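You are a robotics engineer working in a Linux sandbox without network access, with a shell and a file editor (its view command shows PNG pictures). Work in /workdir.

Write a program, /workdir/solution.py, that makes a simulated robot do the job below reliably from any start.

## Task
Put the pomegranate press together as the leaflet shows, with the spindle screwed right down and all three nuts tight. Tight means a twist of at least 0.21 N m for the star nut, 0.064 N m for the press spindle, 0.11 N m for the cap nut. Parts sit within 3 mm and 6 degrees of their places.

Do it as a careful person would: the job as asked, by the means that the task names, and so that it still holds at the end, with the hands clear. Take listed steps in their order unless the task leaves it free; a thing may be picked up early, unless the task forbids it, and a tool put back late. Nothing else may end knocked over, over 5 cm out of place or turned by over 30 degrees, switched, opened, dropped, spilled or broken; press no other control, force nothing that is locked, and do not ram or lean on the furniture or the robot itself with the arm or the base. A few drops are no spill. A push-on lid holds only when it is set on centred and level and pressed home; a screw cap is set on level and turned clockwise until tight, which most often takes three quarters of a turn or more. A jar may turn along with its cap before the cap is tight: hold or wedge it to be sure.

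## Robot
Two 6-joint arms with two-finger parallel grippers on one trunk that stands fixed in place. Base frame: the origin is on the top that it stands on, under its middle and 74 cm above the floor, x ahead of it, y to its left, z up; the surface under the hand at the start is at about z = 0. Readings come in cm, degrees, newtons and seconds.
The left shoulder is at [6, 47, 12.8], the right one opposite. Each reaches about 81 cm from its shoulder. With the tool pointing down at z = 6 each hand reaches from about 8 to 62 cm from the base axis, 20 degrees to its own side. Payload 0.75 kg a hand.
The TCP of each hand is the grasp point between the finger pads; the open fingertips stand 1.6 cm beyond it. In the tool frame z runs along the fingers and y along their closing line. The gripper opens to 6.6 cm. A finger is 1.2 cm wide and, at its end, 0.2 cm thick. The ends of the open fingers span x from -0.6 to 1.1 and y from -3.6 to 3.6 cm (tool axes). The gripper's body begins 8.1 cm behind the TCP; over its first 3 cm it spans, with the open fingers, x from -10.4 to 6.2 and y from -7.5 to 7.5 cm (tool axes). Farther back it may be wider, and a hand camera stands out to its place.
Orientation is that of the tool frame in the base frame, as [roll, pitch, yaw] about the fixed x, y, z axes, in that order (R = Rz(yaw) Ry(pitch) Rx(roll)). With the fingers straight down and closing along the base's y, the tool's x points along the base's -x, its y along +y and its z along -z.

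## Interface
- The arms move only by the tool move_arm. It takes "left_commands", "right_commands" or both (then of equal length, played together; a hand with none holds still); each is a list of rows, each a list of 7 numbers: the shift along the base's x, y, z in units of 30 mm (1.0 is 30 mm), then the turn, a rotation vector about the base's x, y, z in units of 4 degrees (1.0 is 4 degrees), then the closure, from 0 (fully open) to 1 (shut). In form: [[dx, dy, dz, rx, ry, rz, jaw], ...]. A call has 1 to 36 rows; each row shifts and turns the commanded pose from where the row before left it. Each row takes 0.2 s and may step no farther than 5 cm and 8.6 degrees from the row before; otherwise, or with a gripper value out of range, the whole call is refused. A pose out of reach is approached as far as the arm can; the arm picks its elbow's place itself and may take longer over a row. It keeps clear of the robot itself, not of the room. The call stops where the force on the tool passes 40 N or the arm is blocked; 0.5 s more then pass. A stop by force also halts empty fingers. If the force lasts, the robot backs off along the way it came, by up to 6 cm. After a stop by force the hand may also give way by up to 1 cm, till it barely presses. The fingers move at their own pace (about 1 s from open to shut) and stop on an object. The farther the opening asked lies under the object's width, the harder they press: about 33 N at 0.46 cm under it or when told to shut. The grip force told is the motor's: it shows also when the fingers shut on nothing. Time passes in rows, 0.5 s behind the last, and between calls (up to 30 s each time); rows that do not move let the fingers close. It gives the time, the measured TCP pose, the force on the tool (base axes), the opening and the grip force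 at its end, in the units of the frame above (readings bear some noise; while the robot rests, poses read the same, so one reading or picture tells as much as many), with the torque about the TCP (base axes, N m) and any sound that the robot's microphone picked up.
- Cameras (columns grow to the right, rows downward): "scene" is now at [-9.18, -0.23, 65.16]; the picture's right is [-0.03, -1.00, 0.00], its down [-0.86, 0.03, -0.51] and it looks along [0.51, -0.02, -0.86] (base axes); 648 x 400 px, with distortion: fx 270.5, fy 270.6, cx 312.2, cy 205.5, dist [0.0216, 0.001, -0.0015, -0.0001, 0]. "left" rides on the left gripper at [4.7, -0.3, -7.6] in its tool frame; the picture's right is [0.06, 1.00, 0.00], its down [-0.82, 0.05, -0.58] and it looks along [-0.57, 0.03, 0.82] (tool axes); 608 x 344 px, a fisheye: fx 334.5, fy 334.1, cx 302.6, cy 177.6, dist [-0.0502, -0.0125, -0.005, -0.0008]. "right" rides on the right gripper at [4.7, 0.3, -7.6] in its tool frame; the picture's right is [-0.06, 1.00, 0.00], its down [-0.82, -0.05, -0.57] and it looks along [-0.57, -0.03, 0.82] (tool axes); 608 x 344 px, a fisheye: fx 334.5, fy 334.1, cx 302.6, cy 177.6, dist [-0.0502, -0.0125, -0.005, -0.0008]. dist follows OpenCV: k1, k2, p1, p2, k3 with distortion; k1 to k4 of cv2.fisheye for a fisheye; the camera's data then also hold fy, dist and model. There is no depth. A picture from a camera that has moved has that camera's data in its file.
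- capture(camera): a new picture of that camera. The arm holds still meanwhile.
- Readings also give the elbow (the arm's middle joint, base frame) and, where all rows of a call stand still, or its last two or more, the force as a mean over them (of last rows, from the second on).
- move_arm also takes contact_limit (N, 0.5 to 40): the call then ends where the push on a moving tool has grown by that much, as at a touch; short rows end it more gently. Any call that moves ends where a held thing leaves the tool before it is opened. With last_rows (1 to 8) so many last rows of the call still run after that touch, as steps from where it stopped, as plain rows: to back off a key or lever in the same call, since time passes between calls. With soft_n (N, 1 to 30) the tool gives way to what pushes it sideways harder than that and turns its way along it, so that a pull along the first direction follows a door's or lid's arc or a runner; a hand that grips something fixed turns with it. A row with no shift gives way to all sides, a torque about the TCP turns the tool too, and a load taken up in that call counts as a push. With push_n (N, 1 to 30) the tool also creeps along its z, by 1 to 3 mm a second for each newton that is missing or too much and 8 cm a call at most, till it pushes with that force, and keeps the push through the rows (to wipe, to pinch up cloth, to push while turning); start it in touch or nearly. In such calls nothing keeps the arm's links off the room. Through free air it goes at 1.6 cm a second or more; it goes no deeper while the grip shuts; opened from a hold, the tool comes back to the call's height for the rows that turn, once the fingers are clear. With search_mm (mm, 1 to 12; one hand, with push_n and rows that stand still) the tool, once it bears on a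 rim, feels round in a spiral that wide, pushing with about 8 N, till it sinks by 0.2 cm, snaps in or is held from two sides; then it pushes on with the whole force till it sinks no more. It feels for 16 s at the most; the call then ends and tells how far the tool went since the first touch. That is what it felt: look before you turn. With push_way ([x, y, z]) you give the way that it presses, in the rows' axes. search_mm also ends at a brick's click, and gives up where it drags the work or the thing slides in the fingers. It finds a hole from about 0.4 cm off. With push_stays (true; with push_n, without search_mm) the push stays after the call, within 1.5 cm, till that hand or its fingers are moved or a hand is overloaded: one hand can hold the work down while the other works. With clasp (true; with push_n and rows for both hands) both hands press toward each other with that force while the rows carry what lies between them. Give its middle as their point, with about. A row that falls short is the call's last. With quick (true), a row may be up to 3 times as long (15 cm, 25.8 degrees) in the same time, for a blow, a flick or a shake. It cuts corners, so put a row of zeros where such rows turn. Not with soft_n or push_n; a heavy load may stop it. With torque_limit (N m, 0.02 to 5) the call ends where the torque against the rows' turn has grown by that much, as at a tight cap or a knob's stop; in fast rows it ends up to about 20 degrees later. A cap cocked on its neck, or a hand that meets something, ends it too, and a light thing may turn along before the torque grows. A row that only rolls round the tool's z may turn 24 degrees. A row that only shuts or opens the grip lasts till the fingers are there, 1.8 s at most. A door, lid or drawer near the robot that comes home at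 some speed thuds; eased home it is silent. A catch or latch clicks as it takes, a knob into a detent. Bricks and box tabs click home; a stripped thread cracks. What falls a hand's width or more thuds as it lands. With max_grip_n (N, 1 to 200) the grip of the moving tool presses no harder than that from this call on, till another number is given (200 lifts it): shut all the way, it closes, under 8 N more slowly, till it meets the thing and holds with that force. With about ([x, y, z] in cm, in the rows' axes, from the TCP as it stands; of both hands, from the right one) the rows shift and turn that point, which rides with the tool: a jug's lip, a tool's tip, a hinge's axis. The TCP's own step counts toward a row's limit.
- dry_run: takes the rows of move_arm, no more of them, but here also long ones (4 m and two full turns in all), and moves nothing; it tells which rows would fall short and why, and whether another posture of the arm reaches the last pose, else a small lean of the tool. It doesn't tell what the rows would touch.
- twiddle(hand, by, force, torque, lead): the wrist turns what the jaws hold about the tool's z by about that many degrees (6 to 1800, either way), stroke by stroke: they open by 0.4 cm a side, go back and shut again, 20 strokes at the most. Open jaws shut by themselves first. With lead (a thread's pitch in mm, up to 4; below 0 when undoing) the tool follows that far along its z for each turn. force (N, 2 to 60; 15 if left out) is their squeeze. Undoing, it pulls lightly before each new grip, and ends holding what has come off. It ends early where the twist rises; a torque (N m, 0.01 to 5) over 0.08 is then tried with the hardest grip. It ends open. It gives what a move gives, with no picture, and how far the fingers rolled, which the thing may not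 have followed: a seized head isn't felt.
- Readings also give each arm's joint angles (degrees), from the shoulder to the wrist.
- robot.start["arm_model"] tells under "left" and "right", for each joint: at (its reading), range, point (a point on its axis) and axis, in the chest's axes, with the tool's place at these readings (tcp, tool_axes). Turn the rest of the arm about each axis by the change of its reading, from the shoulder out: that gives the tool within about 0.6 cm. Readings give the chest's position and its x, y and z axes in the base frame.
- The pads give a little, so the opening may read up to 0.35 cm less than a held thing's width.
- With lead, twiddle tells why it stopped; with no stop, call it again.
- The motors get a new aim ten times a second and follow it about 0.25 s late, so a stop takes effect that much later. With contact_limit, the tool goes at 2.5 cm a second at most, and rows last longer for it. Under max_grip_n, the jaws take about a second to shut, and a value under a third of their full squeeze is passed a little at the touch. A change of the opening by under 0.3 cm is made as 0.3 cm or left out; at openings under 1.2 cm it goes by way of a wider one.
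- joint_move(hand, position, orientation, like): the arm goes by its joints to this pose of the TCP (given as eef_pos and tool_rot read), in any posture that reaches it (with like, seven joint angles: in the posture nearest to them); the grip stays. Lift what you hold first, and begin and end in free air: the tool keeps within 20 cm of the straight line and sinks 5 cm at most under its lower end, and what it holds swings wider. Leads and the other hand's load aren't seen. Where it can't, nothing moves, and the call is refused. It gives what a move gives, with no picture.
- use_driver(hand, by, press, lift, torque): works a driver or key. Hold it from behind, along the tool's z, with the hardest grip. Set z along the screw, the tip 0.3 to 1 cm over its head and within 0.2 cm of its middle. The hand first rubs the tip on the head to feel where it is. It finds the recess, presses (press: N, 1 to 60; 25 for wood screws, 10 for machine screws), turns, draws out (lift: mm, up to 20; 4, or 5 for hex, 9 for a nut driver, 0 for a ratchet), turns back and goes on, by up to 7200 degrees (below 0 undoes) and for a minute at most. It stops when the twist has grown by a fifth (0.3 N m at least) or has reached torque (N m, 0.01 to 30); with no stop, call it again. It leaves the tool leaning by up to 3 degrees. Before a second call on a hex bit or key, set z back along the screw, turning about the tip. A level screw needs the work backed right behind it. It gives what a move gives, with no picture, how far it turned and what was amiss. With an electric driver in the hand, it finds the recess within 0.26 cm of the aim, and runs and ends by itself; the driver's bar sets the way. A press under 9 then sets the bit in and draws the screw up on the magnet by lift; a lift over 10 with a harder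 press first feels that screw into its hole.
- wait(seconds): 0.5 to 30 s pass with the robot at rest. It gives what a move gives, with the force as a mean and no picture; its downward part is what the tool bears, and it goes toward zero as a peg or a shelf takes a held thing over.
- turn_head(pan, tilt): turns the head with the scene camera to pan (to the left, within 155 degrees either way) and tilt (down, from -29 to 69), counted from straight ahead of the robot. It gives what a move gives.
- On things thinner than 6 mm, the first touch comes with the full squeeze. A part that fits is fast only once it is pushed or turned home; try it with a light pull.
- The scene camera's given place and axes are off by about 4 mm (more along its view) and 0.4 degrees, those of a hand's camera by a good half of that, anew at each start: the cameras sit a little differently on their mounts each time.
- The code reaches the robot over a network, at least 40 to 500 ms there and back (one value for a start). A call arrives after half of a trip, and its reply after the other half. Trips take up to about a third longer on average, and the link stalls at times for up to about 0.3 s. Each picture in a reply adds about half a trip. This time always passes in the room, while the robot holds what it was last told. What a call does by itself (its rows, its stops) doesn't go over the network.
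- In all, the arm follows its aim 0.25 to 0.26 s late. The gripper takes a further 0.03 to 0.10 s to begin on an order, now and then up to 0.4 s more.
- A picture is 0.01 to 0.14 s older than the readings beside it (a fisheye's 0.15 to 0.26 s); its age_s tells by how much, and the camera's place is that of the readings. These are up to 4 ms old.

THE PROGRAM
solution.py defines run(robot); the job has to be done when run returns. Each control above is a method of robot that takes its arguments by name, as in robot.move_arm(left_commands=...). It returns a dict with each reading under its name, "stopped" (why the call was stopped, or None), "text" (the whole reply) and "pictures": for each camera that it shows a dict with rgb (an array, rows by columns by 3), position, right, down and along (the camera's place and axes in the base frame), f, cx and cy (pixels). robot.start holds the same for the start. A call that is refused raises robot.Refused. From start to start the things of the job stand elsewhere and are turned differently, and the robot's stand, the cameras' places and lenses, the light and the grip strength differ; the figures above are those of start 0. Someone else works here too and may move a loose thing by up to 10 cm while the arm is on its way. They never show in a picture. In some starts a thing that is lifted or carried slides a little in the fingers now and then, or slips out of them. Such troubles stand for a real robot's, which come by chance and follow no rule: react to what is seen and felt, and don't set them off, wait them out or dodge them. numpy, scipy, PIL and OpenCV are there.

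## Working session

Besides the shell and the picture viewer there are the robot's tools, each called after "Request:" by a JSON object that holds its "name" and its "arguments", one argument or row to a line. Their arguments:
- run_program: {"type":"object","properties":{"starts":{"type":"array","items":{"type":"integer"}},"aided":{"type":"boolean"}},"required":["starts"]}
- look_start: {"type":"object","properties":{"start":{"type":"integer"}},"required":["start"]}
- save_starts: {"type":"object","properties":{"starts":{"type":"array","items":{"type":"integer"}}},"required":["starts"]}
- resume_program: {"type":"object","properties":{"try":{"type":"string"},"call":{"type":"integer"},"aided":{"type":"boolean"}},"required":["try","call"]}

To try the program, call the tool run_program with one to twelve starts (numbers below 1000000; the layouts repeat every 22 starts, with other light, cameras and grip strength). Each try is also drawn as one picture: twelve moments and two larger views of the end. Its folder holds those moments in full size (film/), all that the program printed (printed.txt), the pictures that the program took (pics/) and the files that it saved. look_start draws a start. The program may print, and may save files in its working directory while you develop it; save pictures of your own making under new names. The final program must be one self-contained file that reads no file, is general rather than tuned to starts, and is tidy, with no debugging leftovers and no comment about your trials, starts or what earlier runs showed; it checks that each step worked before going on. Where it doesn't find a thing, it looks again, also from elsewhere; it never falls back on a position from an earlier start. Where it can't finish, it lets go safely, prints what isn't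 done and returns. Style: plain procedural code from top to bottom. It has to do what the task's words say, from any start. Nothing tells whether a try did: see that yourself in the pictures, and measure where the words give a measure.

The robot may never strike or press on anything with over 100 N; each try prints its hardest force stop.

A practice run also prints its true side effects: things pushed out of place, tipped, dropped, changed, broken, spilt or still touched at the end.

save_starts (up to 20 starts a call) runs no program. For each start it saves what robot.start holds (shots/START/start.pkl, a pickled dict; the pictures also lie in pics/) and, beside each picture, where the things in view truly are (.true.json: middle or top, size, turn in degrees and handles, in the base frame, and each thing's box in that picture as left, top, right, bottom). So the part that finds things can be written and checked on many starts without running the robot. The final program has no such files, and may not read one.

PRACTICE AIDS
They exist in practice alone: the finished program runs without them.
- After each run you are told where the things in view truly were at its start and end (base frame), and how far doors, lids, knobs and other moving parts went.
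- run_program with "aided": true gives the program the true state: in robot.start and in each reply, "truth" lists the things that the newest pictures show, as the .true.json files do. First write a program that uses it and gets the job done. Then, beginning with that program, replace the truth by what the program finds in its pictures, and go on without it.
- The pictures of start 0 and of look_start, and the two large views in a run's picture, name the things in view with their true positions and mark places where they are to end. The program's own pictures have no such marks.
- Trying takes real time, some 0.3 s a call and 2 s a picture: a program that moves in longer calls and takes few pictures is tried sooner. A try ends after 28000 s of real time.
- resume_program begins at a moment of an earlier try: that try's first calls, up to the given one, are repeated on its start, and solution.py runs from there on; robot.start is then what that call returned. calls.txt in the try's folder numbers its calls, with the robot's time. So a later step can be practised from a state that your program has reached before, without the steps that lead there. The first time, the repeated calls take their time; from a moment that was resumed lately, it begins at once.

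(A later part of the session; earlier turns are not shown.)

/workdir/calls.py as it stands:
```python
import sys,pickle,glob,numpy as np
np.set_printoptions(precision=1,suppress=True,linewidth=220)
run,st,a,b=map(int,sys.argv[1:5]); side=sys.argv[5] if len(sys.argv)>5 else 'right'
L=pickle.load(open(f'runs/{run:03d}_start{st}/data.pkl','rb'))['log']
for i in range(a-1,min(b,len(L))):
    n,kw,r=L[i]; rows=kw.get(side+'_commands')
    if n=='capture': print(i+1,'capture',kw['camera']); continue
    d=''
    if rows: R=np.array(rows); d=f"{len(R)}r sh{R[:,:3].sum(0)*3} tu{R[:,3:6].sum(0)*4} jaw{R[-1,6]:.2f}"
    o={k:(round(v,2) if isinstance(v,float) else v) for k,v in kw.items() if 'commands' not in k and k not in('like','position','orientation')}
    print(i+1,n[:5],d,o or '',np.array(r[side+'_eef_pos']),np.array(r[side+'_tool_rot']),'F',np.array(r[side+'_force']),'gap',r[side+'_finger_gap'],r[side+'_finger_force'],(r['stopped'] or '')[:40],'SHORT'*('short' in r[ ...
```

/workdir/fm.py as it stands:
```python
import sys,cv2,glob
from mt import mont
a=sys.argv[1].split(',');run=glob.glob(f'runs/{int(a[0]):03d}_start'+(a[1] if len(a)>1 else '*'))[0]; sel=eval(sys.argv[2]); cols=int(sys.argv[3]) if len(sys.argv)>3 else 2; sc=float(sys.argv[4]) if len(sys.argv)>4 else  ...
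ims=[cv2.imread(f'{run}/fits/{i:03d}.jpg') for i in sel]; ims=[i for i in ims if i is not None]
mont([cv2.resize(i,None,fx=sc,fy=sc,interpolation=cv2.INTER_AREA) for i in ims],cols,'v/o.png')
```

```bash
cd /workdir && python calls.py 38 236 486 498; python fm.py 38,236 '[116,117,118,119,120,122,123,142,143]' 3 0.8; sed -n 1,200p src/i_find.py
```

```text
486 capture right
487 move_ 2r sh[0. 0. 0.] tu[0. 0. 0.] jaw0.00 {'max_grip_n': 200} [32.1 -4.3 22.9] [-179.4   10.1 -118.9] F [-3.5 -5.  -3.2] gap 6.6 0.1  
488 move_ 25r sh[ 13.6 -32.5 -14.4] tu[ -2.9  11.1 -69.6] jaw0.00  [ 45.3 -36.9   8.6] [-180.    -0.5  171.2] F [-1.2 -0.7 -0.5] gap 6.6 0.0  
489 capture right
490 move_ 2r sh[0. 0. 0.] tu[0. 0. 0.] jaw0.58 {'max_grip_n': 200} [ 45.3 -36.9   8.6] [-180.    -0.4  171.2] F [ 1.5 -0.2 -0.1] gap 2.78 0.1  
491 move_ 13r sh[ 7.  -0.9 -3.7] tu[-0.1  0.1  0. ] jaw0.58  [ 52.2 -37.7   4.6] [180.   -0.9 171.3] F [-4.5 -0.2 -1.9] gap 2.78 0.1  
492 capture right
493 move_ 8r sh[ 0.   0.  -1.9] tu[ 0.  -0.2 -0. ] jaw0.58  [ 52.3 -37.7   2.8] [179.8  -0.5 171.3] F [ 0.9 -0.3 -0.7] gap 2.78 0.0  
494 capture right
495 move_ 2r sh[0. 0. 0.] tu[0. 0. 0.] jaw1.00 {'max_grip_n': 200} [ 52.3 -37.7   2.8] [179.9  -0.5 171.5] F [ 0.9  0.3 -0.7] gap 0.0 25.4 stopped in row 2 (right hand): the held  
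496 move_ 2r sh[0. 0. 0.] tu[0. 0. 0.] jaw0.58 {'max_grip_n': 200} [ 52.3 -37.7   2.8] [179.9  -0.4 171.5] F [-2.3 -0.4  0. ] gap 2.81 0.1  
497 move_ 10r sh[0.3 0.  4.6] tu[ 0.3 -1.4 -0.1] jaw0.58  [ 52.6 -37.6   6.9] [179.6   0.3 171.5] F [ 5.5  1.4 -0.4] gap 2.81 0.0  
498 joint  {'hand': 'right'} [ 52.6 -37.7   6.9] [179.7   0.4 171.5] F [ 0.4  0.6 -0.3] gap 2.81 0.1  
from h_look import *
from scipy.ndimage import binary_fill_holes, maximum_filter
# ---------------------------------------------------------------- finding things on the table

CELL = 0.3
TABLE = np.stack(np.meshgrid(np.arange(-4, 74, CELL), np.arange(-75, 52, CELL), [0.0], indexing="ij"), -1)[:, :, 0]


def look(colour, level, turns=(0,), rest=np.eye(4), least=0.19, sure=0.19, perch=0.0):
    """colour: (low, high) of brightness, redness and yellowness against the table's; level: the height of the outline;
    rest: how it lies; least: the score that counts as a find; sure: the match that bears it out from close by;
    perch: the height of things that it may lie on."""
    return Record(low=np.array(colour[0]), high=np.array(colour[1]), level=level, turns=turns, rest=rest, least=least,
                  sure=sure, perch=perch)


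RED = (-1.6, 0.3, -0.5), (0.3, 1.4, -0.1)
STEEL = (-1.2, -0.25, -0.35), (0.7, -0.08, -0.12)
PALE = (-0.5, -0.25, -0.35), (0.7, -0.06, -0.08)
SHINY = (-1.2, -0.25, -0.4), (1.0, -0.05, -0.08)
WHITE = (0.12, -0.25, -0.35), (0.9, -0.08, -0.12)
DARK = (-1.8, -0.25, -0.4), (-0.45, -0.04, -0.08)
BROWN = (-1.3, 0.06, -0.08), (-0.45, 0.25, 0.15)
SHADED = (-1.1, -0.08, -0.12), (-0.4, 0.05, 0.1)
GOLD = (-1.2, -0.05, 0.22), (0.7, 0.4, 2.0)
WOOD = (-0.5, -0.04, -0.06), (0.4, 0.05, 0.12)
ALL_ROUND = range(0, 360, 15)
LYING_SPINDLE = pose((0, 0, 1.3)) @ nod(90) @ pose((0, 0, -5))
LOOKS = {
    "base": look(RED, 1.3, ALL_ROUND),
    "leaflet": look(PALE, 0, (-4, 4), least=0.1),
    "rack": look(BROWN, 0.8, ALL_ROUND),
    "bar": look(RED, 1.3, range(0, 180, 10), sure=0.28),
    "pan": look(STEEL, 0.8, ALL_ROUND),
    "grip": look(RED, 1.0),
    "basket": look(SHADED, 5.5),
    "disc": look(WHITE, 1.0, sure=0.28),
    "plunger": look(DARK, 0.45),
    "catcher": look(STEEL, 2.0, sure=0.23),
    "cup": look(PALE, 4.0, sure=0.23),
    "star": look(DARK, 1.2, sure=0.23),
    "cap": look(GOLD, 0.9, sure=0.23),
    "spindle": look(SHINY, 1.3, rest=LYING_SPINDLE, least=0.12),
    "washer": look(GOLD, 0.2, sure=0.23, perch=1.5),
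    "tube": look(SHINY, 0.8, range(0, 180, 15), pose((0, 0, 0.8)) @ nod(90) @ pose((0, 0, -4.55))),
}
LARGE = ("base", "leaflet", "rack", "bar", "pan")
LOW = 2.0
TIPS_TO = {"cup": 90, "catcher": 56, "basket": 90, "plunger": 110, "star": 42, "cap": 90}
ANY_TURN = {"star": (-20, 0, 20), "grip": range(-40, 41, 10), "spindle": (-30, 0, 30)}


def tints(view):
    """Brightness, redness and yellowness of each pixel, as logarithms and against those of the wooden table."""
    if not hasattr(view, "tints"):
        r, g, b = np.moveaxis(np.log(view.light) / GAMMA, -1, 0)
        raw = np.stack([g, r - g, g - b], -1)
        pixels = pixels_of(view, TABLE[::3, ::3])
        some = sample(raw, pixels[in_picture(view.lens, pixels)])
        wood = some[np.all(np.abs(some - (4.9, 0.23, 0.35)) < (0.7, 0.11, 0.14), axis=1)]
        wood = wood[wood[:, 0] > np.median(wood[:, 0]) - 0.25] if len(wood) else np.array([(4.9, 0.23, 0.35)])
        view.tints = (raw - np.median(wood, 0)).astype(np.float32)
        for _ in range(2):
            bare = likeness(view, *WOOD)[::4, ::4, None]
            drift = cv2.GaussianBlur(view.tints[::4, ::4] * bare, (0, 0), 6) / (cv2.GaussianBlur(bare, (0, 0), 6)[..., None] + 0.05)
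            view.tints -= cv2.resize(drift, tuple(view.lens.size))
    return view.tints


def likeness(view, low, high):
    """From 0 to 1, how well each pixel lies within these tints."""
    beyond = np.maximum(np.maximum(low - tints(view), tints(view) - high), 0) / (0.12, 0.04, 0.05)
    return np.exp(-0.5 * (beyond ** 2).sum(-1)).astype(np.float32)


def shows(view, pixels):
    return in_picture(view.lens, pixels, 0) & (True if view.mask is None else sample(view.mask, pixels) < 0.5)


def from_above(view, image, level):
    """An image of this view as seen from above at one height."""
    pixels = pixels_of(view, TABLE + UP * level)
    return sample(image, pixels) * shows(view, pixels)


def on_floor(view, pixels):
    """The points of the table's plane that these pixels show."""
    camera = world(view.camera)
    rays = pixel_rays(view.lens, pixels) @ camera[:3, :3].T
    return (camera[:3, 3] + rays * camera[2, 3] / np.maximum(-rays[:, 2:], 0.01)).reshape(pixels.shape[:-1] + (3,))


def table_edge(view):
    """Where the wooden table ends on the right."""
    wood = from_above(view, likeness(view, *WOOD), 0)[(TABLE[:, 0, 0] > 26) & (TABLE[:, 0, 0] < 66)]
    return float(TABLE[0, np.argmax(wood.mean(0) > 0.4), 1])


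def wall_foot(view, edge):
    """How far ahead the table and the counter beside it meet the wall."""
    ground = lattice((65, 80), (edge - 14, edge + 20), (0, 0), 0.25).reshape(-1, 61, 3)
    strip = cv2.GaussianBlur(sample(tints(view), pixels_of(view, ground)), (0, 0), 2)
    change = np.abs(np.gradient(strip[..., 1:], axis=1)).sum(-1)
    return float(ground[0, np.argmax(np.minimum(change, 0.025).mean(0)), 0])


def middle_of(shape, T):
    corners = apply(T, shape.corners)
    return (corners.max(0) + corners.min(0)) / 2


def outline_filter(shape, T):
    """Weights that reward a colour within the shape's outline from above and punish it just outside."""
    half = int(norm(apply(T, shape.corners)[:, :2]).max() / CELL) + 6
    x, y = np.mgrid[-half:half + 1, -half:half + 1] * CELL
    eye, back = UP * 900, inv(T)
    rays = (np.stack([x, y, 0 * x], -1).reshape(-1, 3) - eye) @ T[:3, :3]
    inside = binary_fill_holes(first_hit(shape, apply(back, eye), rays).reshape(x.shape) < 9)
    around = maximum_filter(inside, 9) & ~maximum_filter(inside, 3)
    return (inside / inside.sum() - 0.8 * around / around.sum()).astype(np.float32)


def coloured_places(job, view, kind, hidden):
    """Poses at which the view has a patch with the colour and the outline of this kind of thing, the best first."""
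    spec = LOOKS[kind]
    like, open_ = likeness(view, spec.low, spec.high), 1 - hidden.astype(np.float32)
    guessed = cv2.GaussianBlur(like * open_, (0, 0), 2) / (cv2.GaussianBlur(open_, (0, 0), 2) + 0.05)
    image = from_above(view, np.where(hidden, guessed, like), spec.level)
    weights = outline_filter(SHAPES[kind], spec.rest)
    centre, size = ((len(weights) - 1) / 2,) * 2, weights.shape
    scores = np.array([cv2.filter2D(image, -1, cv2.warpAffine(weights, cv2.getRotationMatrix2D(centre, turn, 1), size),
                                    borderType=cv2.BORDER_CONSTANT) for turn in spec.turns])
    on_table = (TABLE[..., 1] > job.edge - 1) & (TABLE[..., 0] < job.wall - 3)
    peaks = np.argwhere((scores == maximum_filter(scores, (3, 11, 11), mode="wrap")) & (scores > 0.15) & on_table)
    peaks = sorted(map(tuple, peaks), key=lambda peak: -scores[peak])[:40]
    return [flat(*TABLE[i, j], spec.turns[k]) @ spec.rest for k, i, j in peaks]


def match_on_table(view, thing, T, solids, radius, turns=(0,)):
    """Slides and turns a thing from the pose T till it fits the view. Gives the match and the pose."""
    turn = 0 if thing.kind in ROUND and tilt_of(T) < 20 else 10
    leeway = (0.4, 3, 3) if thing.fallen else (0.1, 0.3, 0.3)
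    spot = frame(pose(middle_of(thing.shape, T)), (radius, radius, *leeway, turn))
    body = frame(inv(spot.T) @ T, parent=spot, shape=thing.shape)
    body.name = thing.name  #DBG
    return search(view, spot, [body], solids, radius, turns), world(body)


def resting(shape, T, xy, height=0.0):
    """The shape turned like T, with its middle over xy and its lowest point at this height."""
    return shifted(T, np.r_[xy - middle_of(shape, T)[:2], height - apply(T, shape.corners)[:, 2].min()])


def is_level(thing, T):
    return min(tilt_of(T), tilt_of(T @ inv(LOOKS[thing.kind].rest))) < 4


def fallen_poses(view, thing, T, solids, radius):
    """Matches and poses for a part that has fallen, the best first. It may lie on something, lean on it or have tipped."""
    shape, spec, xy = thing.shape, LOOKS[thing.kind], middle_of(thing.shape, T)[:2]
    turns, below = ANY_TURN.get(thing.kind, spec.turns), heights_round(T, shape, solids)
    found = [match_on_table(view, thing, resting(shape, spec.rest, xy, height), solids, radius, turns)
             for height in {0.0, max(below[below < LOW])}]
    level = spin(yaw_of(best_of(found)[1] @ inv(spec.rest))) @ spec.rest
    poses = [(spin(way) @ nod(tilt) @ spin(-way) @ level, ANY_TURN.get(thing.kind, (0,)))
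             for way in range(0, 360, 60) for tilt in (10, 22) if below.any()]
    poses += [(nod(TIPS_TO[thing.kind]), ALL_ROUND)] if thing.kind in TIPS_TO else []
    found += [match_on_table(view, thing, resting(shape, T, xy), solids, radius, turns) for T, turns in poses]
    found.append(match_on_table(view, thing, T, solids, radius))
    return sorted([(match * (1 if is_level(thing, T) else 0.85), T) for match, T in found], key=lambda fit: -fit[0])


def silhouette(view, solids, pixels):
    """How far off the solids are met behind these pixels; inf where none is."""
    camera = world(view.camera)
    rays, depth = pixel_rays(view.lens, pixels) @ camera[:3, :3].T, np.full(len(pixels), np.inf)
    for solid in solids:
        back = inv(world(solid))
        depth = np.minimum(depth, first_hit(solid.shape, apply(back, camera[:3, 3]), rays @ back[:3, :3].T))
    return depth


def hidden_by(view, solids):
    """The pixels that show these solids."""
    pixels = np.stack(np.meshgrid(*(np.arange(0.5, size, 2) for size in view.lens.size)), -1)
    met = silhouette(view, solids, pixels.reshape(-1, 2)).reshape(pixels.shape[:2]) < np.inf
    return np.kron(met, np.ones((2, 2), bool))


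def robot_solids():
    return [frame(pose((x, y, 0)), shape=turned([(r + 1, 0), (r + 1, min(top, 20)), (0, min(top, 20))], []))
            for x, y, r, top in ROBOT_POSTS]


def colour_match(view, kind, T, solids, edge):
    """From 0 to 1, how well a thing at T has its own colour within its outline and bare table around it.

    A standing tube mirrors its surroundings and has no colour of its own."""
    if kind == "tube" and tilt_of(T) < 20:
        return 0.9[ WARN:0@0.016] global loadsave.cpp:275 findDecoder imread_('runs/038_start236/fits/120.jpg'): can't open/read file: check file path/integrity
[ WARN:0@0.016] global loadsave.cpp:275 findDecoder imread_('runs/038_start236/fits/122.jpg'): can't open/read file: check file path/integrity
```

View /workdir/v/o.png

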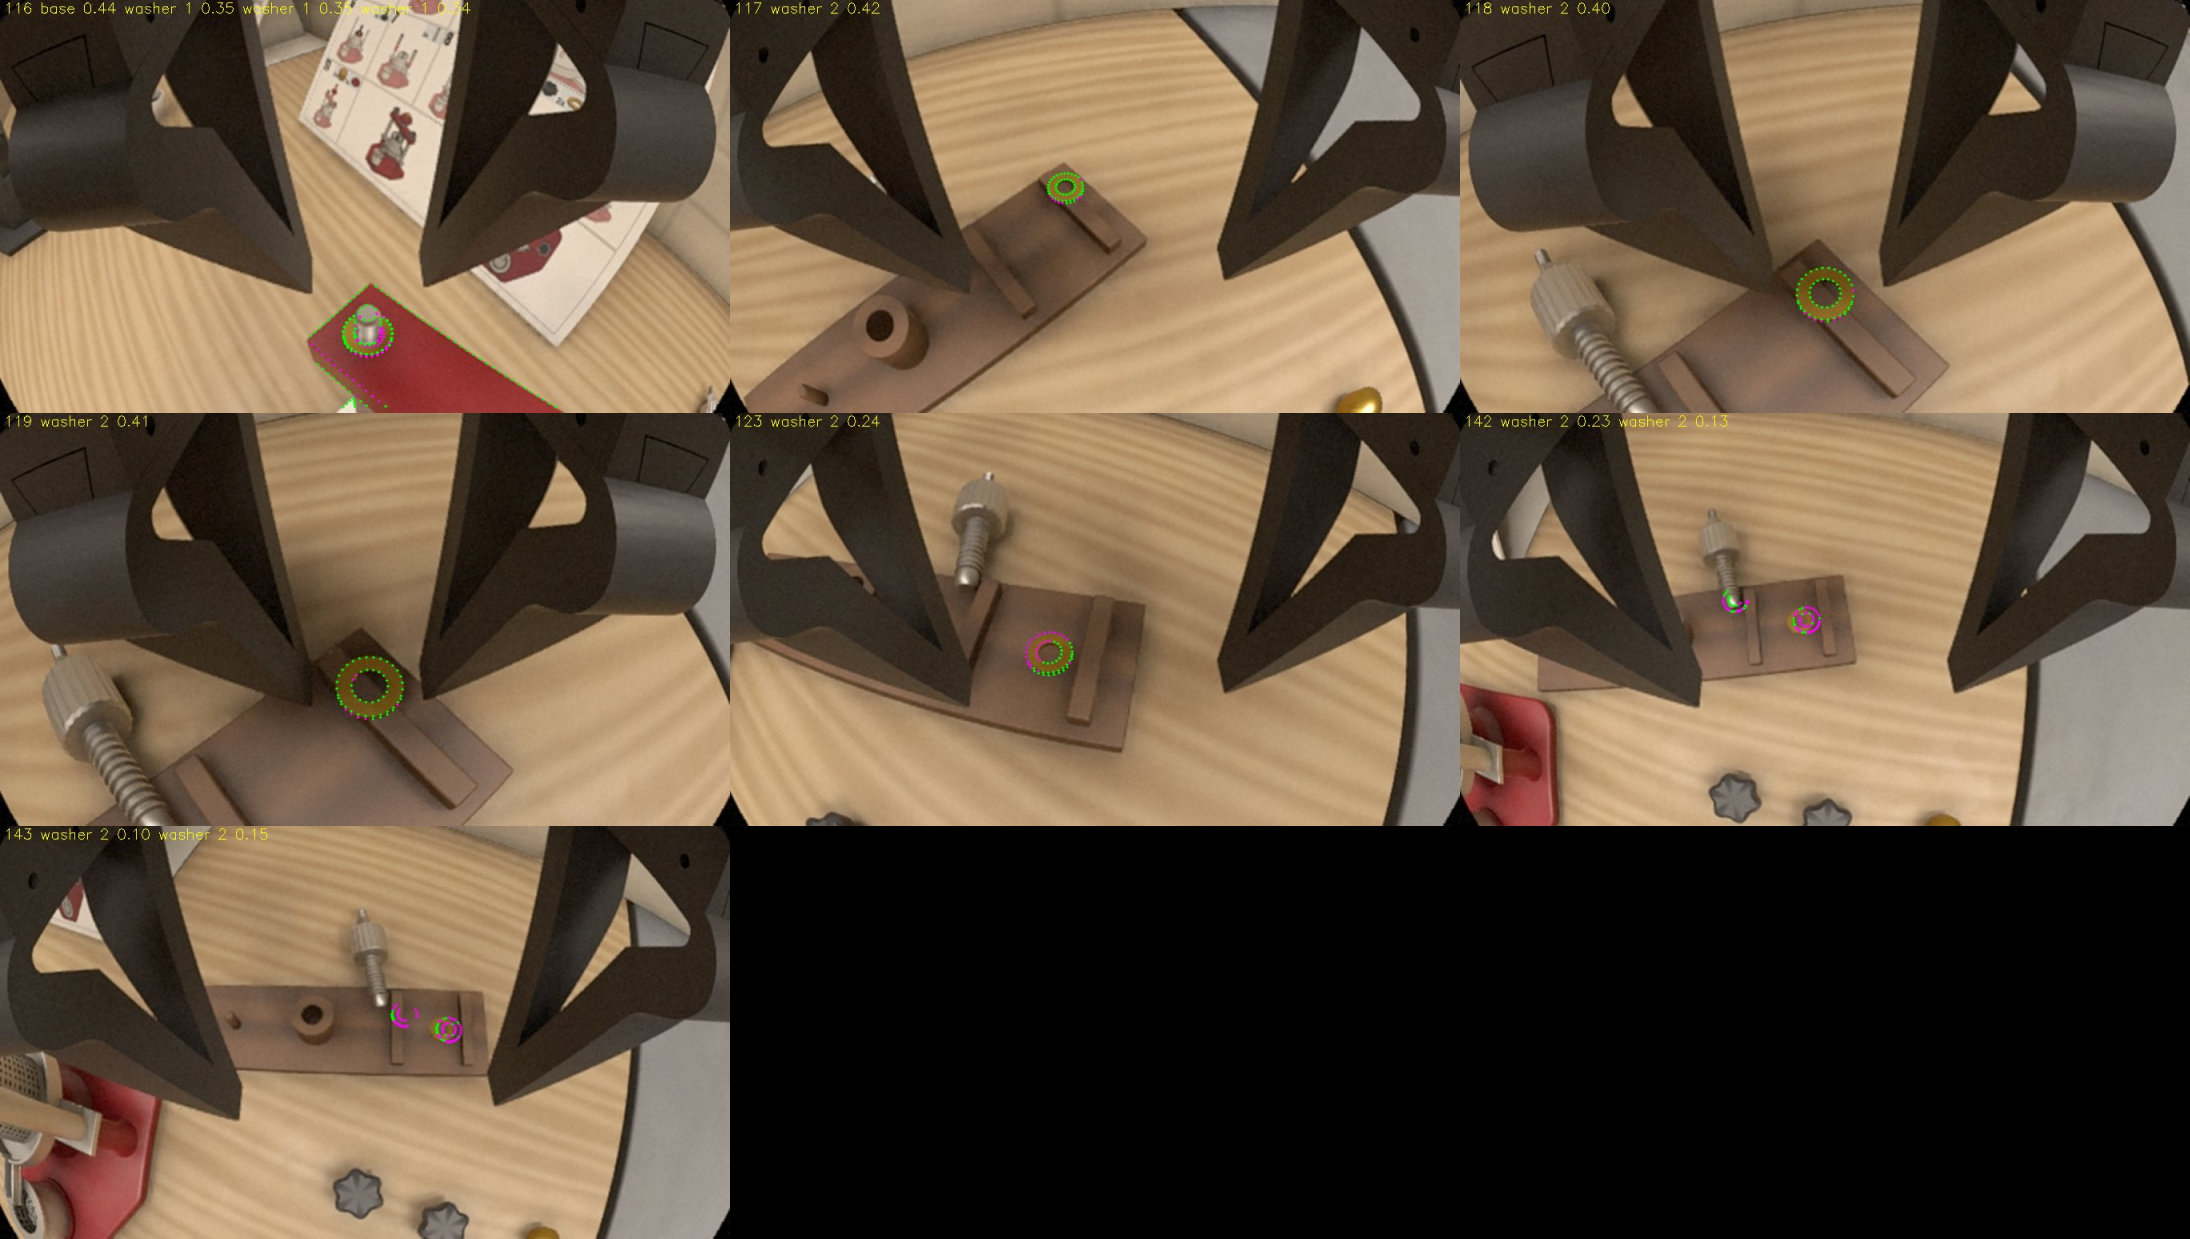

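```bash
cd /workdir && sed -n 200,472p src/i_find.py
```

```text
        return 0.9
    corners = pixels_of(view, apply(T, SHAPES[kind].corners))
    low, high = corners.min(0), corners.max(0)
    step = max(0.7, np.sqrt(np.prod(high - low)) / 40)
    grid = np.stack(np.meshgrid(*(np.arange(a - 7 * step, b + 7 * step, step) for a, b in zip(low, high))), -1)
    own, others = (silhouette(view, bodies, grid.reshape(-1, 2)).reshape(grid.shape[:2])
                   for bodies in ([frame(T, shape=SHAPES[kind])], solids))
    inside, shown = binary_fill_holes(own < np.inf), shows(view, grid)
    around = maximum_filter(inside, 13) & ~maximum_filter(inside, 5) & shown & (others == np.inf)
    around &= on_floor(view, grid)[..., 1] > edge + 1
    seen = inside & shown & (others >= own)
    coloured = sample(likeness(view, LOOKS[kind].low, LOOKS[kind].high), grid)[seen].sum() / max(seen.sum(), 0.5 * inside.sum(), 1)
    bare = (sample(likeness(view, *WOOD), grid)[around].sum() + 8) / (around.sum() + 10)
    return float(coloured * bare)


def is_loose(thing):
    return thing.parent is None


def height_under(T, shape, others):
    """The height of the other things at the middle of a shape at T."""
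    x, y, _ = middle_of(shape, T)
    return max([top for other in others for px, py, radius, top in posts_of(other) if np.hypot(x - px, y - py) < radius] + [0])


def heights_round(T, shape, others):
    """The heights of the table and of the other things within a shape's span round its place."""
    middle = middle_of(shape, T)
    span = norm(apply(T, shape.corners)[:, :2] - middle[:2]).max() + 1
    posts = np.array([(*middle[:2], 0, 0)] + [post for other in others for post in posts_of(other)])
    return posts[norm(posts[:, :2] - middle[:2]) - posts[:, 2] < span, 3]


def round_axis(radius, heights, angles=(0,)):
    """Places along an axis, across it and toward the eye."""
    return [(z, radius * np.sin(angle), radius * np.cos(angle)) for z in heights for angle in angles]


FLUTES = round_axis(1.3, np.linspace(-0.75, 0.7, 4), np.linspace(-0.75, 0.75, 6))
BESIDE_FLUTES = round_axis(1.3, (-1.35, 1.35), (-0.75, -0.55, 0.55, 0.75)) + round_axis(1.75, (-0.6, 0.5), (-1.57, 1.57))
SHAFT = round_axis(0.5, np.linspace(-4.65, -1.25, 9), (-0.4, 0.4))
BESIDE_SHAFT = round_axis(0.95, np.linspace(-4.5, -1.7, 4), (-1.57, 1.57)) + round_axis(0, (-5.5, -5.7, -5.9))
HEAD, BEYOND_HEAD = round_axis(0.25, (1.4, 1.9, 2.5, 2.9)), round_axis(0.3, (3.7, 4.1, 4.5))


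def grain(view):
    """Each pixel's squared slopes in brightness (xx, xy, yy), and how much it looks like bright steel."""
    if not hasattr(view, "grain"):
        gx, gy = (cv2.Sobel(np.log(view.rgb.mean(-1) + 20), -1, dx, 1 - dx) / 8 for dx in (1, 0))
        view.grain = np.dstack([cv2.GaussianBlur(np.dstack([gx * gx, gx * gy, gy * gy]), (0, 0), 1.3), likeness(view, *SHINY)])
    return view.grain


def spindle_scores(view, places):
    """How well the view shows a lying spindle with its collar at each x, y, z and heading.

    It mirrors the table, so its outline is faint; but its collar is fluted, and its thread ribbed and grey."""
    axis = np.c_[np.cos(np.radians(places[:, 3])), np.sin(np.radians(places[:, 3])), np.zeros(len(places))]
    across = unit(np.cross(axis, world(view.camera)[:3, 3] - places[:, :3]))

    def shown(probes, fluted=False):
        points = places[:, None, :3] + np.array(probes) @ np.stack([axis, across, np.cross(across, axis)], 1)
        pixels = pixels_of(view, points)
        dx, dy = np.moveaxis(unit(pixels_of(view, points + 0.05 * axis[:, None]) - pixels), -1, 0)
        xx, xy, yy, grey = np.moveaxis(sample(grain(view), pixels), -1, 0)
        along = np.maximum(xx * dx ** 2 + 2 * xy * dx * dy + yy * dy ** 2, 0)
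        along, athwart = np.sqrt(along), np.sqrt(np.maximum(xx + yy - along, 0))
        stripes = np.maximum(athwart - along if fluted else along - athwart / 2, 0) ** 2
        stripes, seen = stripes / (stripes + 0.0009), shows(view, pixels)
        return ((stripes if fluted else 0.6 * stripes + 0.4 * grey) * seen).sum(1) / np.maximum(seen.sum(1), 0.7 * len(probes))

    collar = shown(FLUTES, True) - 0.8 * shown(BESIDE_FLUTES, True)
    ends = shown(SHAFT) - 0.8 * shown(BESIDE_SHAFT) + 0.4 * (shown(HEAD) - shown(BEYOND_HEAD))
    return np.sqrt(np.maximum(collar, 0) * np.maximum(ends, 0))


def spot_spindle(job, view, spots):
    """The best score and pose for a spindle that lies with its collar near one of these spots, maybe on the rack."""
    rack = job.things["rack"]
    places = np.c_[spots, np.zeros(len(spots))][:, None] + np.outer(ALL_ROUND, (0, 0, 0, 1))
    near = np.array(list(itertools.product((-1, 0, 1), (-1, 0, 1), (0,), range(-32, 33, 16))))
    for step, keep in ((0.25, 12), (0.12, 4), (0.06, 1), (0, 1)):
        places = places.reshape(-1, 4)
        on_rack = np.all(np.abs(apply(inv(rack.T), places[:, :3])[:, :2] + (0.5, 0)) < (12.4, 3.4), axis=1) & rack.seen
        places[:, 2] = 1.3 + 0.78 * on_rack
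        scores = np.concatenate([spindle_scores(view, some) for some in np.array_split(places, len(places) // 8000 + 1)])
        places = places[np.argsort(-scores)[:keep], None] + near * step
    x, y, z, heading = places[0, 0]
    return float(scores.max()), flat(x, y, z - 1.3, heading) @ LYING_SPINDLE


def lying_spindle(job, view, thing, solids):
    """Looks for the lying spindle wherever the table right under the camera is in plain view."""
    spots, eye = TABLE[::2, ::2].reshape(-1, 3), world(view.camera)[:3, 3]
    keep = (spots[:, 1] > job.edge) & (norm(spots - eye) < min(38, 1.35 * eye[2]))
    for x, y, radius, *_ in ROBOT_POSTS + [(*place[:2], 1.5) for place in thing.not_at]:
        keep &= norm(spots[:, :2] - (x, y)) > radius + 1
    pixels = pixels_of(view, spots[keep, None] + np.c_[circle(1.6, 6), np.full(6, 1.7)])
    plain = shows(view, pixels) & (sample(hidden_by(view, solids + robot_solids()).astype(np.float32), pixels) < 0.5)
    return spot_spindle(job, view, spots[keep][plain.all(1)]) if plain.all(1).any() else (0.0, thing.T)


def sightings(job, view, thing, solids, hidden):
    """Where the view may show the thing, as (score, pose), the likeliest first."""
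    spec, rack, found, poses = LOOKS[thing.kind], job.things["rack"], [], []
    if thing.fallen:
        hidden = hidden_by(view, [other for other in solids if other is not rack and other is not thing.holder])
    if thing.kind == "spindle":
        score, T = lying_spindle(job, view, thing, [other for other in solids if other is not rack])
        found += [(score / 3, T)] * (score > 0.42)
    else:
        poses = [(T, height_under(T, thing.shape, solids)) for T in coloured_places(job, view, thing.kind, hidden)]
        poses = [raised(T, height) for T, height in poses if height <= (LOW if thing.fallen else spec.perch)][:7]
    racked = [rack.T @ pose(place) for place in RACK_PLACES.get(thing.kind, []) if rack.seen]
    poses += [T for T in racked if not height_under(T, thing.shape, [other for other in solids if other is not rack])]
    turns = (-5, 5) if len(spec.turns) > 1 else ANY_TURN.get(thing.kind, (0,))
    for rank, T in enumerate(poses):
        if thing.fallen and rank < 3:
            match, T = fallen_poses(view, thing, T, solids, 1.5)[0]
        else:
            match, T = match_on_table(view, thing, T, solids, 9 if thing.kind == "leaflet" else 1.2, turns)
        if not any(norm((middle_of(thing.shape, T) - place)[:2]) < 1.2 for place in thing.not_at):
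            home = rack if thing.kind in RACK_PLACES else job.things["base"]
            far = norm(T[:3, 3] - home.T[:3, 3]) / 65 * (home.seen and thing.kind not in LARGE)
            found.append((match * colour_match(view, thing.kind, T, solids, job.edge) / (1 + 2 * far ** 4), T))
    return sorted(found, key=lambda sighting: -sighting[0])


def stock_rack(job):
    """Puts the tubes and washers that have not left the rack on their places there."""
    rack = job.things["rack"]
    for kind in ("tube", "washer"):
        for number, place in enumerate(RACK_PLACES[kind], 1):
            thing = job.things[f"{kind} {number}"]
            if thing.racked:
                thing.T, thing.seen = rack.T @ pose(place), rack.seen


def note_place(thing, T):
    """Takes over where a thing is seen, unless it still lies where it was measured from close by."""
    if not (thing.seen and thing.measured and norm((T - thing.T)[:2, 3]) < 2.5):
        thing.T, thing.seen, thing.measured = T, True, False


def assign(job, view, things):
    """Gives each of these things the sighting that suits all of them best, if there is one."""
    solids = [other for other in job.things.values() if other.seen and not any(other is thing for thing in things)]
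    hidden = hidden_by(view, solids)
    places, options = [], {}
    for row, thing in enumerate(things):
        spec = LOOKS[thing.kind]
        for score, T in sightings(job, view, thing, solids, hidden)[::-1]:
            ray = unit(np.r_[middle_of(thing.shape, T)[:2], spec.level] - world(view.camera)[:3, 3])
            column = next((k for k, place in enumerate(places) if norm(place - ray) < 0.028), len(places))
            places[column:column + 1] = [ray]
            if score > spec.least:
                options[row, column] = score * (1.5 if thing.seen and norm((T - thing.T)[:2, 3]) < 2 else 1), T
    job.scores = {things[r].name: round(s, 2) for (r, c), (s, _) in sorted(options.items(), key=lambda o: o[1][0])}  #DBG
    worth = np.zeros((len(things), len(places) + len(things)))
    for key, (score, _) in options.items():
        worth[key] = score
    for key in zip(*linear_sum_assignment(-worth)):
        if key in options:
            note_place(things[key[0]], options[key][1])


def map_clutter(job, view):
    """Posts over all that is neither bare table nor a known thing, as high as the head's view allows it to be."""
    known = [thing for thing in job.things.values() if thing.seen] + robot_solids()
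    strange = (likeness(view, *WOOD) < 0.1) & ~maximum_filter(binary_fill_holes(hidden_by(view, known)), 9)
    strange = cv2.morphologyEx(strange.astype(np.float32), cv2.MORPH_OPEN, np.ones((3, 3)))
    ground = lattice((0, 70), (job.edge + 3, 58), (0, 0), 1.5)
    filled = np.array([sample(strange, pixels_of(view, ground + UP * z)) > 0.4 for z in range(27)])
    heights = np.cumprod(filled, axis=0).sum(0)
    job.clutter = [(x, y, 1.1, top if top > 24 else min(top + 1, 9)) for (x, y, _), top in zip(ground, heights) if top]
    job.clutter += [(x, job.edge - 17, 6, 14) for x in range(14, 75, 6)]


def head_view(job, pan=0):
    command(job, "turn_head", pan=pan, tilt=56)
    picture = job.robot.capture(camera="scene")["pictures"]["scene"]
    return make_view(picture, frame(shifted(camera_pose(picture), job.head_shift)))


def follow_base(job, view, radius, turns):
    """Finds the base, with the parts on it, near its last place. Gives the match."""
    base = job.things["base"]
    base.prior, base.sigma = base.T, np.array([radius, radius, 0.1, 0.3, 0.3, 10])
    match = search(view, base, with_parts(job, base), [], radius, turns)
    base.T, base.sigma = flat(*base.T[:2, 3], 0, yaw_of(base.T)), np.zeros(6)
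    return match


def survey(job, view):
    """Finds what is on the table in a picture of the head's camera."""
    solids, job.edge = [], table_edge(view)
    job.wall = wall_foot(view, job.edge) - 1
    for kind in LARGE:
        thing = job.things[kind]
        if kind == "base" and thing.seen:
            follow_base(job, view, 11, range(-24, 25, 6))
        elif is_loose(thing) and not (kind == "leaflet" and thing.seen):
            for score, T in sightings(job, view, thing, solids, hidden_by(view, solids))[:1]:
                if score > LOOKS[kind].least:
                    note_place(thing, T)
        if is_loose(thing) and thing.seen:
            solids += with_parts(job, thing)
    stock_rack(job)
    assign(job, view, [thing for thing in job.things.values()
                       if is_loose(thing) and not thing.racked and thing.kind not in LARGE + ("spindle",)])
    map_clutter(job, view)


def lose_sight(thing):
    thing.not_at.append(middle_of(thing.shape, thing.T))
    thing.seen, thing.racked = False, thing.racked and len(thing.not_at) < 2
    return Trouble(f"the {thing.name} is not where it was seen")


def is_lying_spindle(thing):
    return thing.kind == "spindle" and thing.seen and tilt_of(thing.T) > 45


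def measure_spindle(job, arm, thing):
    """Looks straight down on the lying spindle, and on the rack if that is beside it. Faint finds count if they agree."""
    rack, middle = job.things["rack"], middle_of(thing.shape, thing.T)
    finds = [(0.5, thing.T)] * thing.measured
    for distance in (16, 20, 14):
        bring_camera(job, arm, middle, distance, tool_pose(middle, bearing(middle - SHOULDER[arm.side]), -30))
        view = hand_view(job, arm)
        if rack.seen and norm(middle - rack.T[:3, 3]) < 14:
            match, T = match_on_table(view, rack, rack.T, [], 1.5, (-2, 2))
            print('  rack', round(match, 2), as_six(inv(rack.T) @ T))  #DBG
            rack.T = flat(*T[:2, 3], 0, yaw_of(T)) if match > 0.3 else rack.T
            stock_rack(job)
        score, T = spot_spindle(job, view, middle + lattice((-4, 4), (-4, 4), (0, 0), 0.5))
        print('  spindle', round(score, 2), middle_of(thing.shape, T), round(bearing(T[:3, 2])))  #DBG
        support = [other for other, U in finds if norm(as_six(inv(T) @ U) / np.repeat((0.7, 12), 3)) < 1]
        if score > 0.53 or score + max(support, default=0) > 0.79:
            thing.T, thing.measured = T, True
            return
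        finds.append((score, T))
    raise lose_sight(thing)


def looking_arm(job, point):
    """The arm for a look at this point, with its fingers and the other arm out of the way."""
    arm, other = (job.arms[side] for side in ("left", "right")[::1 if point[1] > 12 else -1])
    park(job, other)
    set_gap(job, arm, FULL_GAP)
    return arm


def sweep(job, things, count):
    """Looks for things with the hands' cameras, first round the places where they are likeliest."""
    spots = [*lattice((6, 60), (job.edge + 8, 8), (0, 0), 14), *lattice((20, 60), (20, 34), (0, 0), 14)]
    spots += [thing.T[:3, 3] * (1, 1, 0) for thing in things if not thing.seen and thing.T[0, 3] < job.wall]
    for _ in range(count):
        lost = [thing for thing in things if not thing.seen]
        if not lost or not spots:
            break
        likeliest = lost[0].T[:3, 3] if lost[0].T[0, 3] < job.wall else job.things["rack"].T[:3, 3] + (3, 8, 0)
        spot = spots.pop(int(np.argmin(norm(np.array(spots) - likeliest))))
        try:
            arm = looking_arm(job, spot)
            bring_camera(job, arm, spot, 27, tool_pose(spot, bearing(spot - SHOULDER[arm.side]), -15))
            assign(job, hand_view(job, arm), lost)
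            print('  sweep', [thing.name for thing in lost], job.scores)  #DBG
            for thing in filter(is_lying_spindle, lost):
                measure_spindle(job, arm, thing)
        except Trouble:
            continue
```

```bash
cd /workdir && cat src/g_move.py; grep -n "RACK_PLACES\b" -A3 src/e_parts.py | head -20
```

```text
from f_room import *
# ---------------------------------------------------------------- moving the arms

FULL_GAP = 6.6
JOINT_PLAY = np.array([0.1, 1.0, 0.4, 0.13, 0.18, 0.16])
BEARS_WEIGHT = np.array([0, 1, 1, 0, 0, 0])
MISS_WEIGHTS = np.array([1, 1, 0.3, 0.02, 0.02, 0.1])


class Trouble(Exception):
    """A step did not work; the job goes on by trying it afresh."""


def new_arm(start, side):
    T = read_pose(start, side)
    return Record(side=side, q=inverse(side, T, np.inf), aim=T, aim_known=False, jaw=0.0, gap=start[side + "_finger_gap"],
                  errors=np.zeros(12), mount=inv(T) @ camera_pose(start["pictures"][side]), calibrated=False,
                  sag=np.array([0, 0.8, 0.3, 0, 0, 0]), play=JOINT_PLAY.copy(), load=None, load_gap=0.0, hand=frame(T))


def is_keyed(thing):
    return thing.kind in ("pan", "bar")


def may_lie_askew(thing):
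    return thing.kind not in ("spindle", "washer")


def turn_on_seat(thing):
    turn = yaw_of(inv(thing.holder.T) @ world(thing))
    return round(turn / thing.spec.turn) * thing.spec.turn if is_keyed(thing) else turn


def is_over_seat(thing):
    return norm((inv(thing.holder.T) @ world(thing))[:2, 3] - thing.seat[:2]) < 0.8


def put_on_seat(thing):
    thing.T, thing.parent = raised(flat(*thing.seat, turn_on_seat(thing)), thing.spec.slack), thing.holder


def command(job, name, **arguments):
    """Calls the robot and takes over its readings."""
    try:
        job.reply = getattr(job.robot, name)(**arguments)
    except job.robot.Refused as refusal:
        raise Trouble(f"{name} was refused: {refusal}")
    for side, arm in job.arms.items():
        arm.q = inverse(side, read_pose(job.reply, side), np.inf)
        arm.gap = job.reply[side + "_finger_gap"]
        arm.hand.T = hand_pose(arm)
    for arm in job.arms.values():
        if arm.load is not None and (arm.gap < 0.5 * arm.load_gap or "left the tool" in (job.reply["stopped"] or "")):
            raise lose_load(arm)
    return job.reply


def lose_load(arm):
    """A part that slips out over its seat is looked for there first."""
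    thing, arm.load = arm.load, None
    if is_over_seat(thing):
        put_on_seat(thing)
    else:
        thing.T, thing.parent, thing.seen = flat(*world(thing)[:2, 3]), None, False
        thing.fallen = may_lie_askew(thing)
    lose_aim(arm)
    return Trouble(f"the {thing.name} slipped out of the fingers")


def lose_aim(arm):
    """The robot has chosen its commanded pose itself; it lies near the pose that was reached."""
    arm.aim, arm.aim_known = forward(arm.side, arm.q - np.maximum(arm.sag - arm.play, 0) * BEARS_WEIGHT), False


def regain_aim(job, arm):
    """Gives the arm a known commanded pose again. Only in free air."""
    aim = forward(arm.side, np.clip(arm.q - arm.sag * BEARS_WEIGHT, JOINT_LOW, JOINT_HIGH))
    angles = Rotation.from_matrix(aim[:3, :3]).as_euler("xyz", degrees=True)
    try:
        command(job, "joint_move", hand=arm.side, position=aim[:3, 3].tolist(), orientation=angles.tolist(),
                like=job.reply[arm.side + "_joint angles"])
    except Trouble:
        return
    arm.aim, arm.aim_known, arm.sag = aim, True, arm.sag * BEARS_WEIGHT


def play(job, arm, rows, **options):
    """False if the robot stopped or fell short."""
    for k in range(0, len(rows), 36):
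        reply = command(job, "move_arm", **{arm.side + "_commands": rows[k:k + 36]}, **options)
        if reply["stopped"] or "short" in reply["text"]:
            lose_aim(arm)
            return False
    return True


def send(job, arm, poses, **options):
    """Plays these commanded poses."""
    rows = []
    for T in poses:
        shift, turn = (T - arm.aim)[:3, 3], rotvec(T @ inv(arm.aim))
        parts = int(max(norm(shift) / 4.8, norm(turn) / 8.3)) + 1
        rows += [[*map(float, np.r_[shift / 3, turn / 4] / parts), float(arm.jaw)]] * parts
        arm.aim = T
    return play(job, arm, rows, **options)


def roll(job, arm, degrees, rate=23.0, **options):
    """Turns the tool about its own axis, by so many degrees a row at the most. Above zero screws in."""
    count = int(abs(degrees) / (rate if arm.aim_known else min(rate, 8.3))) + 1
    row = [0.0, 0.0, 0.0, *map(float, arm.aim[:3, 2] * degrees / count / 4), float(arm.jaw)]
    arm.aim = arm.aim @ spin(degrees)
    return play(job, arm, [row] * count, **options)


def follow(job, arm, path, free=True, **options):
    """Drives through the motor angles, aiming beyond them by what each joint's friction holds back."""
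    ways = [np.zeros(6)]
    for step in np.diff([arm.q] + path, axis=0):
        ways.append(np.clip(ways[-1] + step / 0.04, -1, 1))
    aims = [q - arm.sag + way * arm.play for q, way in zip([arm.q] + path, [ways[1], *ways[1:]])]
    aims += [aims[-1]] * 2 + [path[-1] - arm.sag] * free
    done = send(job, arm, [forward(arm.side, q) for q in aims], **options)
    if done and free:
        surprise = (arm.q - path[-1]) * (np.abs(ways[-1]) == 1)
        arm.sag += surprise * np.maximum(0.6 * BEARS_WEIGHT, 0.1 if arm.aim_known else 0.5)
        arm.play = np.clip(arm.play - surprise * ways[-1] * (0.05 + 0.15 * BEARS_WEIGHT), 0.4 * JOINT_PLAY, 2.5 * JOINT_PLAY)
    return done


def relax(job, arm):
    """Aims at the middle of the joints' play, so that the arm neither presses nor creeps."""
    send(job, arm, [forward(arm.side, arm.q - arm.sag)])


def miss(arm, goal, point=(0, 0, 0), q=None):
    now = true_pose(arm, arm.q if q is None else q)
    return np.r_[apply(goal, point) - apply(now, point), rotvec(goal @ inv(now))]


def fine_step(arm, goal, point):
    """The turns of the shoulder and the wrist that bring a point of the tool to its place nearby.

    The friction of the waist and the elbow would throw the point sideways, so they rest."""
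    fine, step = [1, 3, 4, 5], np.zeros(6)
    for _ in range(2):
        error = miss(arm, goal, point, arm.q + step)
        J = np.array([error - miss(arm, goal, point, arm.q + step + np.eye(6)[j] * 0.1) for j in fine]) / 0.1
        step[fine] += np.linalg.lstsq(J.T * MISS_WEIGHTS[:, None], error * MISS_WEIGHTS, rcond=0.02)[0]
    return step


def settle(job, arm, goal, point=(0, 0, 0), tolerance=0.05):
    """Brings a point of the tool to its place."""
    for attempt in range(7):
        error = miss(arm, goal, point)
        if norm(error * MISS_WEIGHTS) < tolerance * max(1, 0.35 * attempt):
            return True
        if norm(error[:2]) > 0.3 or abs(error[2]) > 0.6 or norm(error[3:5]) > 0.8:
            q = motor_angles(arm, goal)
        else:
            step = fine_step(arm, goal, point)
            q = arm.q + np.clip(step, -1, 1) * (np.abs(step) > (0, 0.1, 0, 0.05, 0.05, 0.15))
        if q is None or not follow(job, arm, [q]):
            break
    return False


def slide(job, arm, goal, step=1.0, **options):
    """A straight move of the tool."""
    path = line_path(arm, hand_pose(arm), goal, step)
    if path is None:
        raise Trouble("a straight move is out of reach")
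    return follow(job, arm, path, **options)


def travel(job, arm, goal, ignore=()):
    """A move through free air, round whatever is in the way."""
    for _ in range(3):
        room = surroundings(job, arm, ignore)
        drifted = not arm.aim_known or norm(arm.sag * (1 - BEARS_WEIGHT)) > 0.3
        if drifted and clearance(room, hand_pose(arm)) > 2.0:
            regain_aim(job, arm)
        margins = (1.8, 0.9) if arm.calibrated else (3.5, 2.5)
        path = plan(arm, room, goal, margins[0]) or plan(arm, room, goal, margins[1])
        if path is None:
            break
        if follow(job, arm, path):
            return
    raise Trouble("no free way to a pose")


def approach(job, arm, goal, ignore=()):
    """A straight move where that is free, else one round what is in the way."""
    room, path = surroundings(job, arm, ignore), line_path(arm, hand_pose(arm), goal)
    if path is not None and all(clearance(room, true_pose(arm, q)) > 0.4 for q in path):
        follow(job, arm, path)
    else:
        travel(job, arm, goal, ignore)


def rise(job, arm, height):
    """Lifts the tool straight up, as far as it reaches."""
    goal = raised(hand_pose(arm), height)
    while line_path(arm, hand_pose(arm), goal) is None and miss(arm, goal)[2] > 0.5:
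        goal = raised(goal, -0.3)
    for _ in range(3):
        slide(job, arm, goal, 0.6)
        if miss(arm, goal)[2] < 0.4:
            break


def park(job, arm):
    sign = np.sign(SHOULDER[arm.side][1])
    goal = tool_pose((27, 54 * sign, 27), 18 * sign)
    if norm(miss(arm, goal)[:3]) > 3:
        travel(job, arm, goal)


def set_gap(job, arm, gap, force=200):
    if gap == FULL_GAP and arm.jaw == 0:
        return
    arm.jaw = float(np.clip(1 - gap / FULL_GAP, 0, 1))
    for _ in range(4):
        before = arm.gap
        send(job, arm, [arm.aim] * 2, max_grip_n=force)
        if abs(arm.gap - gap) < 0.12 or abs(arm.gap - before) < 0.03:
            break
7:RACK_PLACES = {"tube": [(x, 0, 0.8) for x in PEGS], "washer": [(x, 0, 1.57) for x in RIDGES], "spindle": [(0, 0, 0.8)]}
8-LEAFLET = np.array([15.2, 21.25, 26.3])
9-
10-
```

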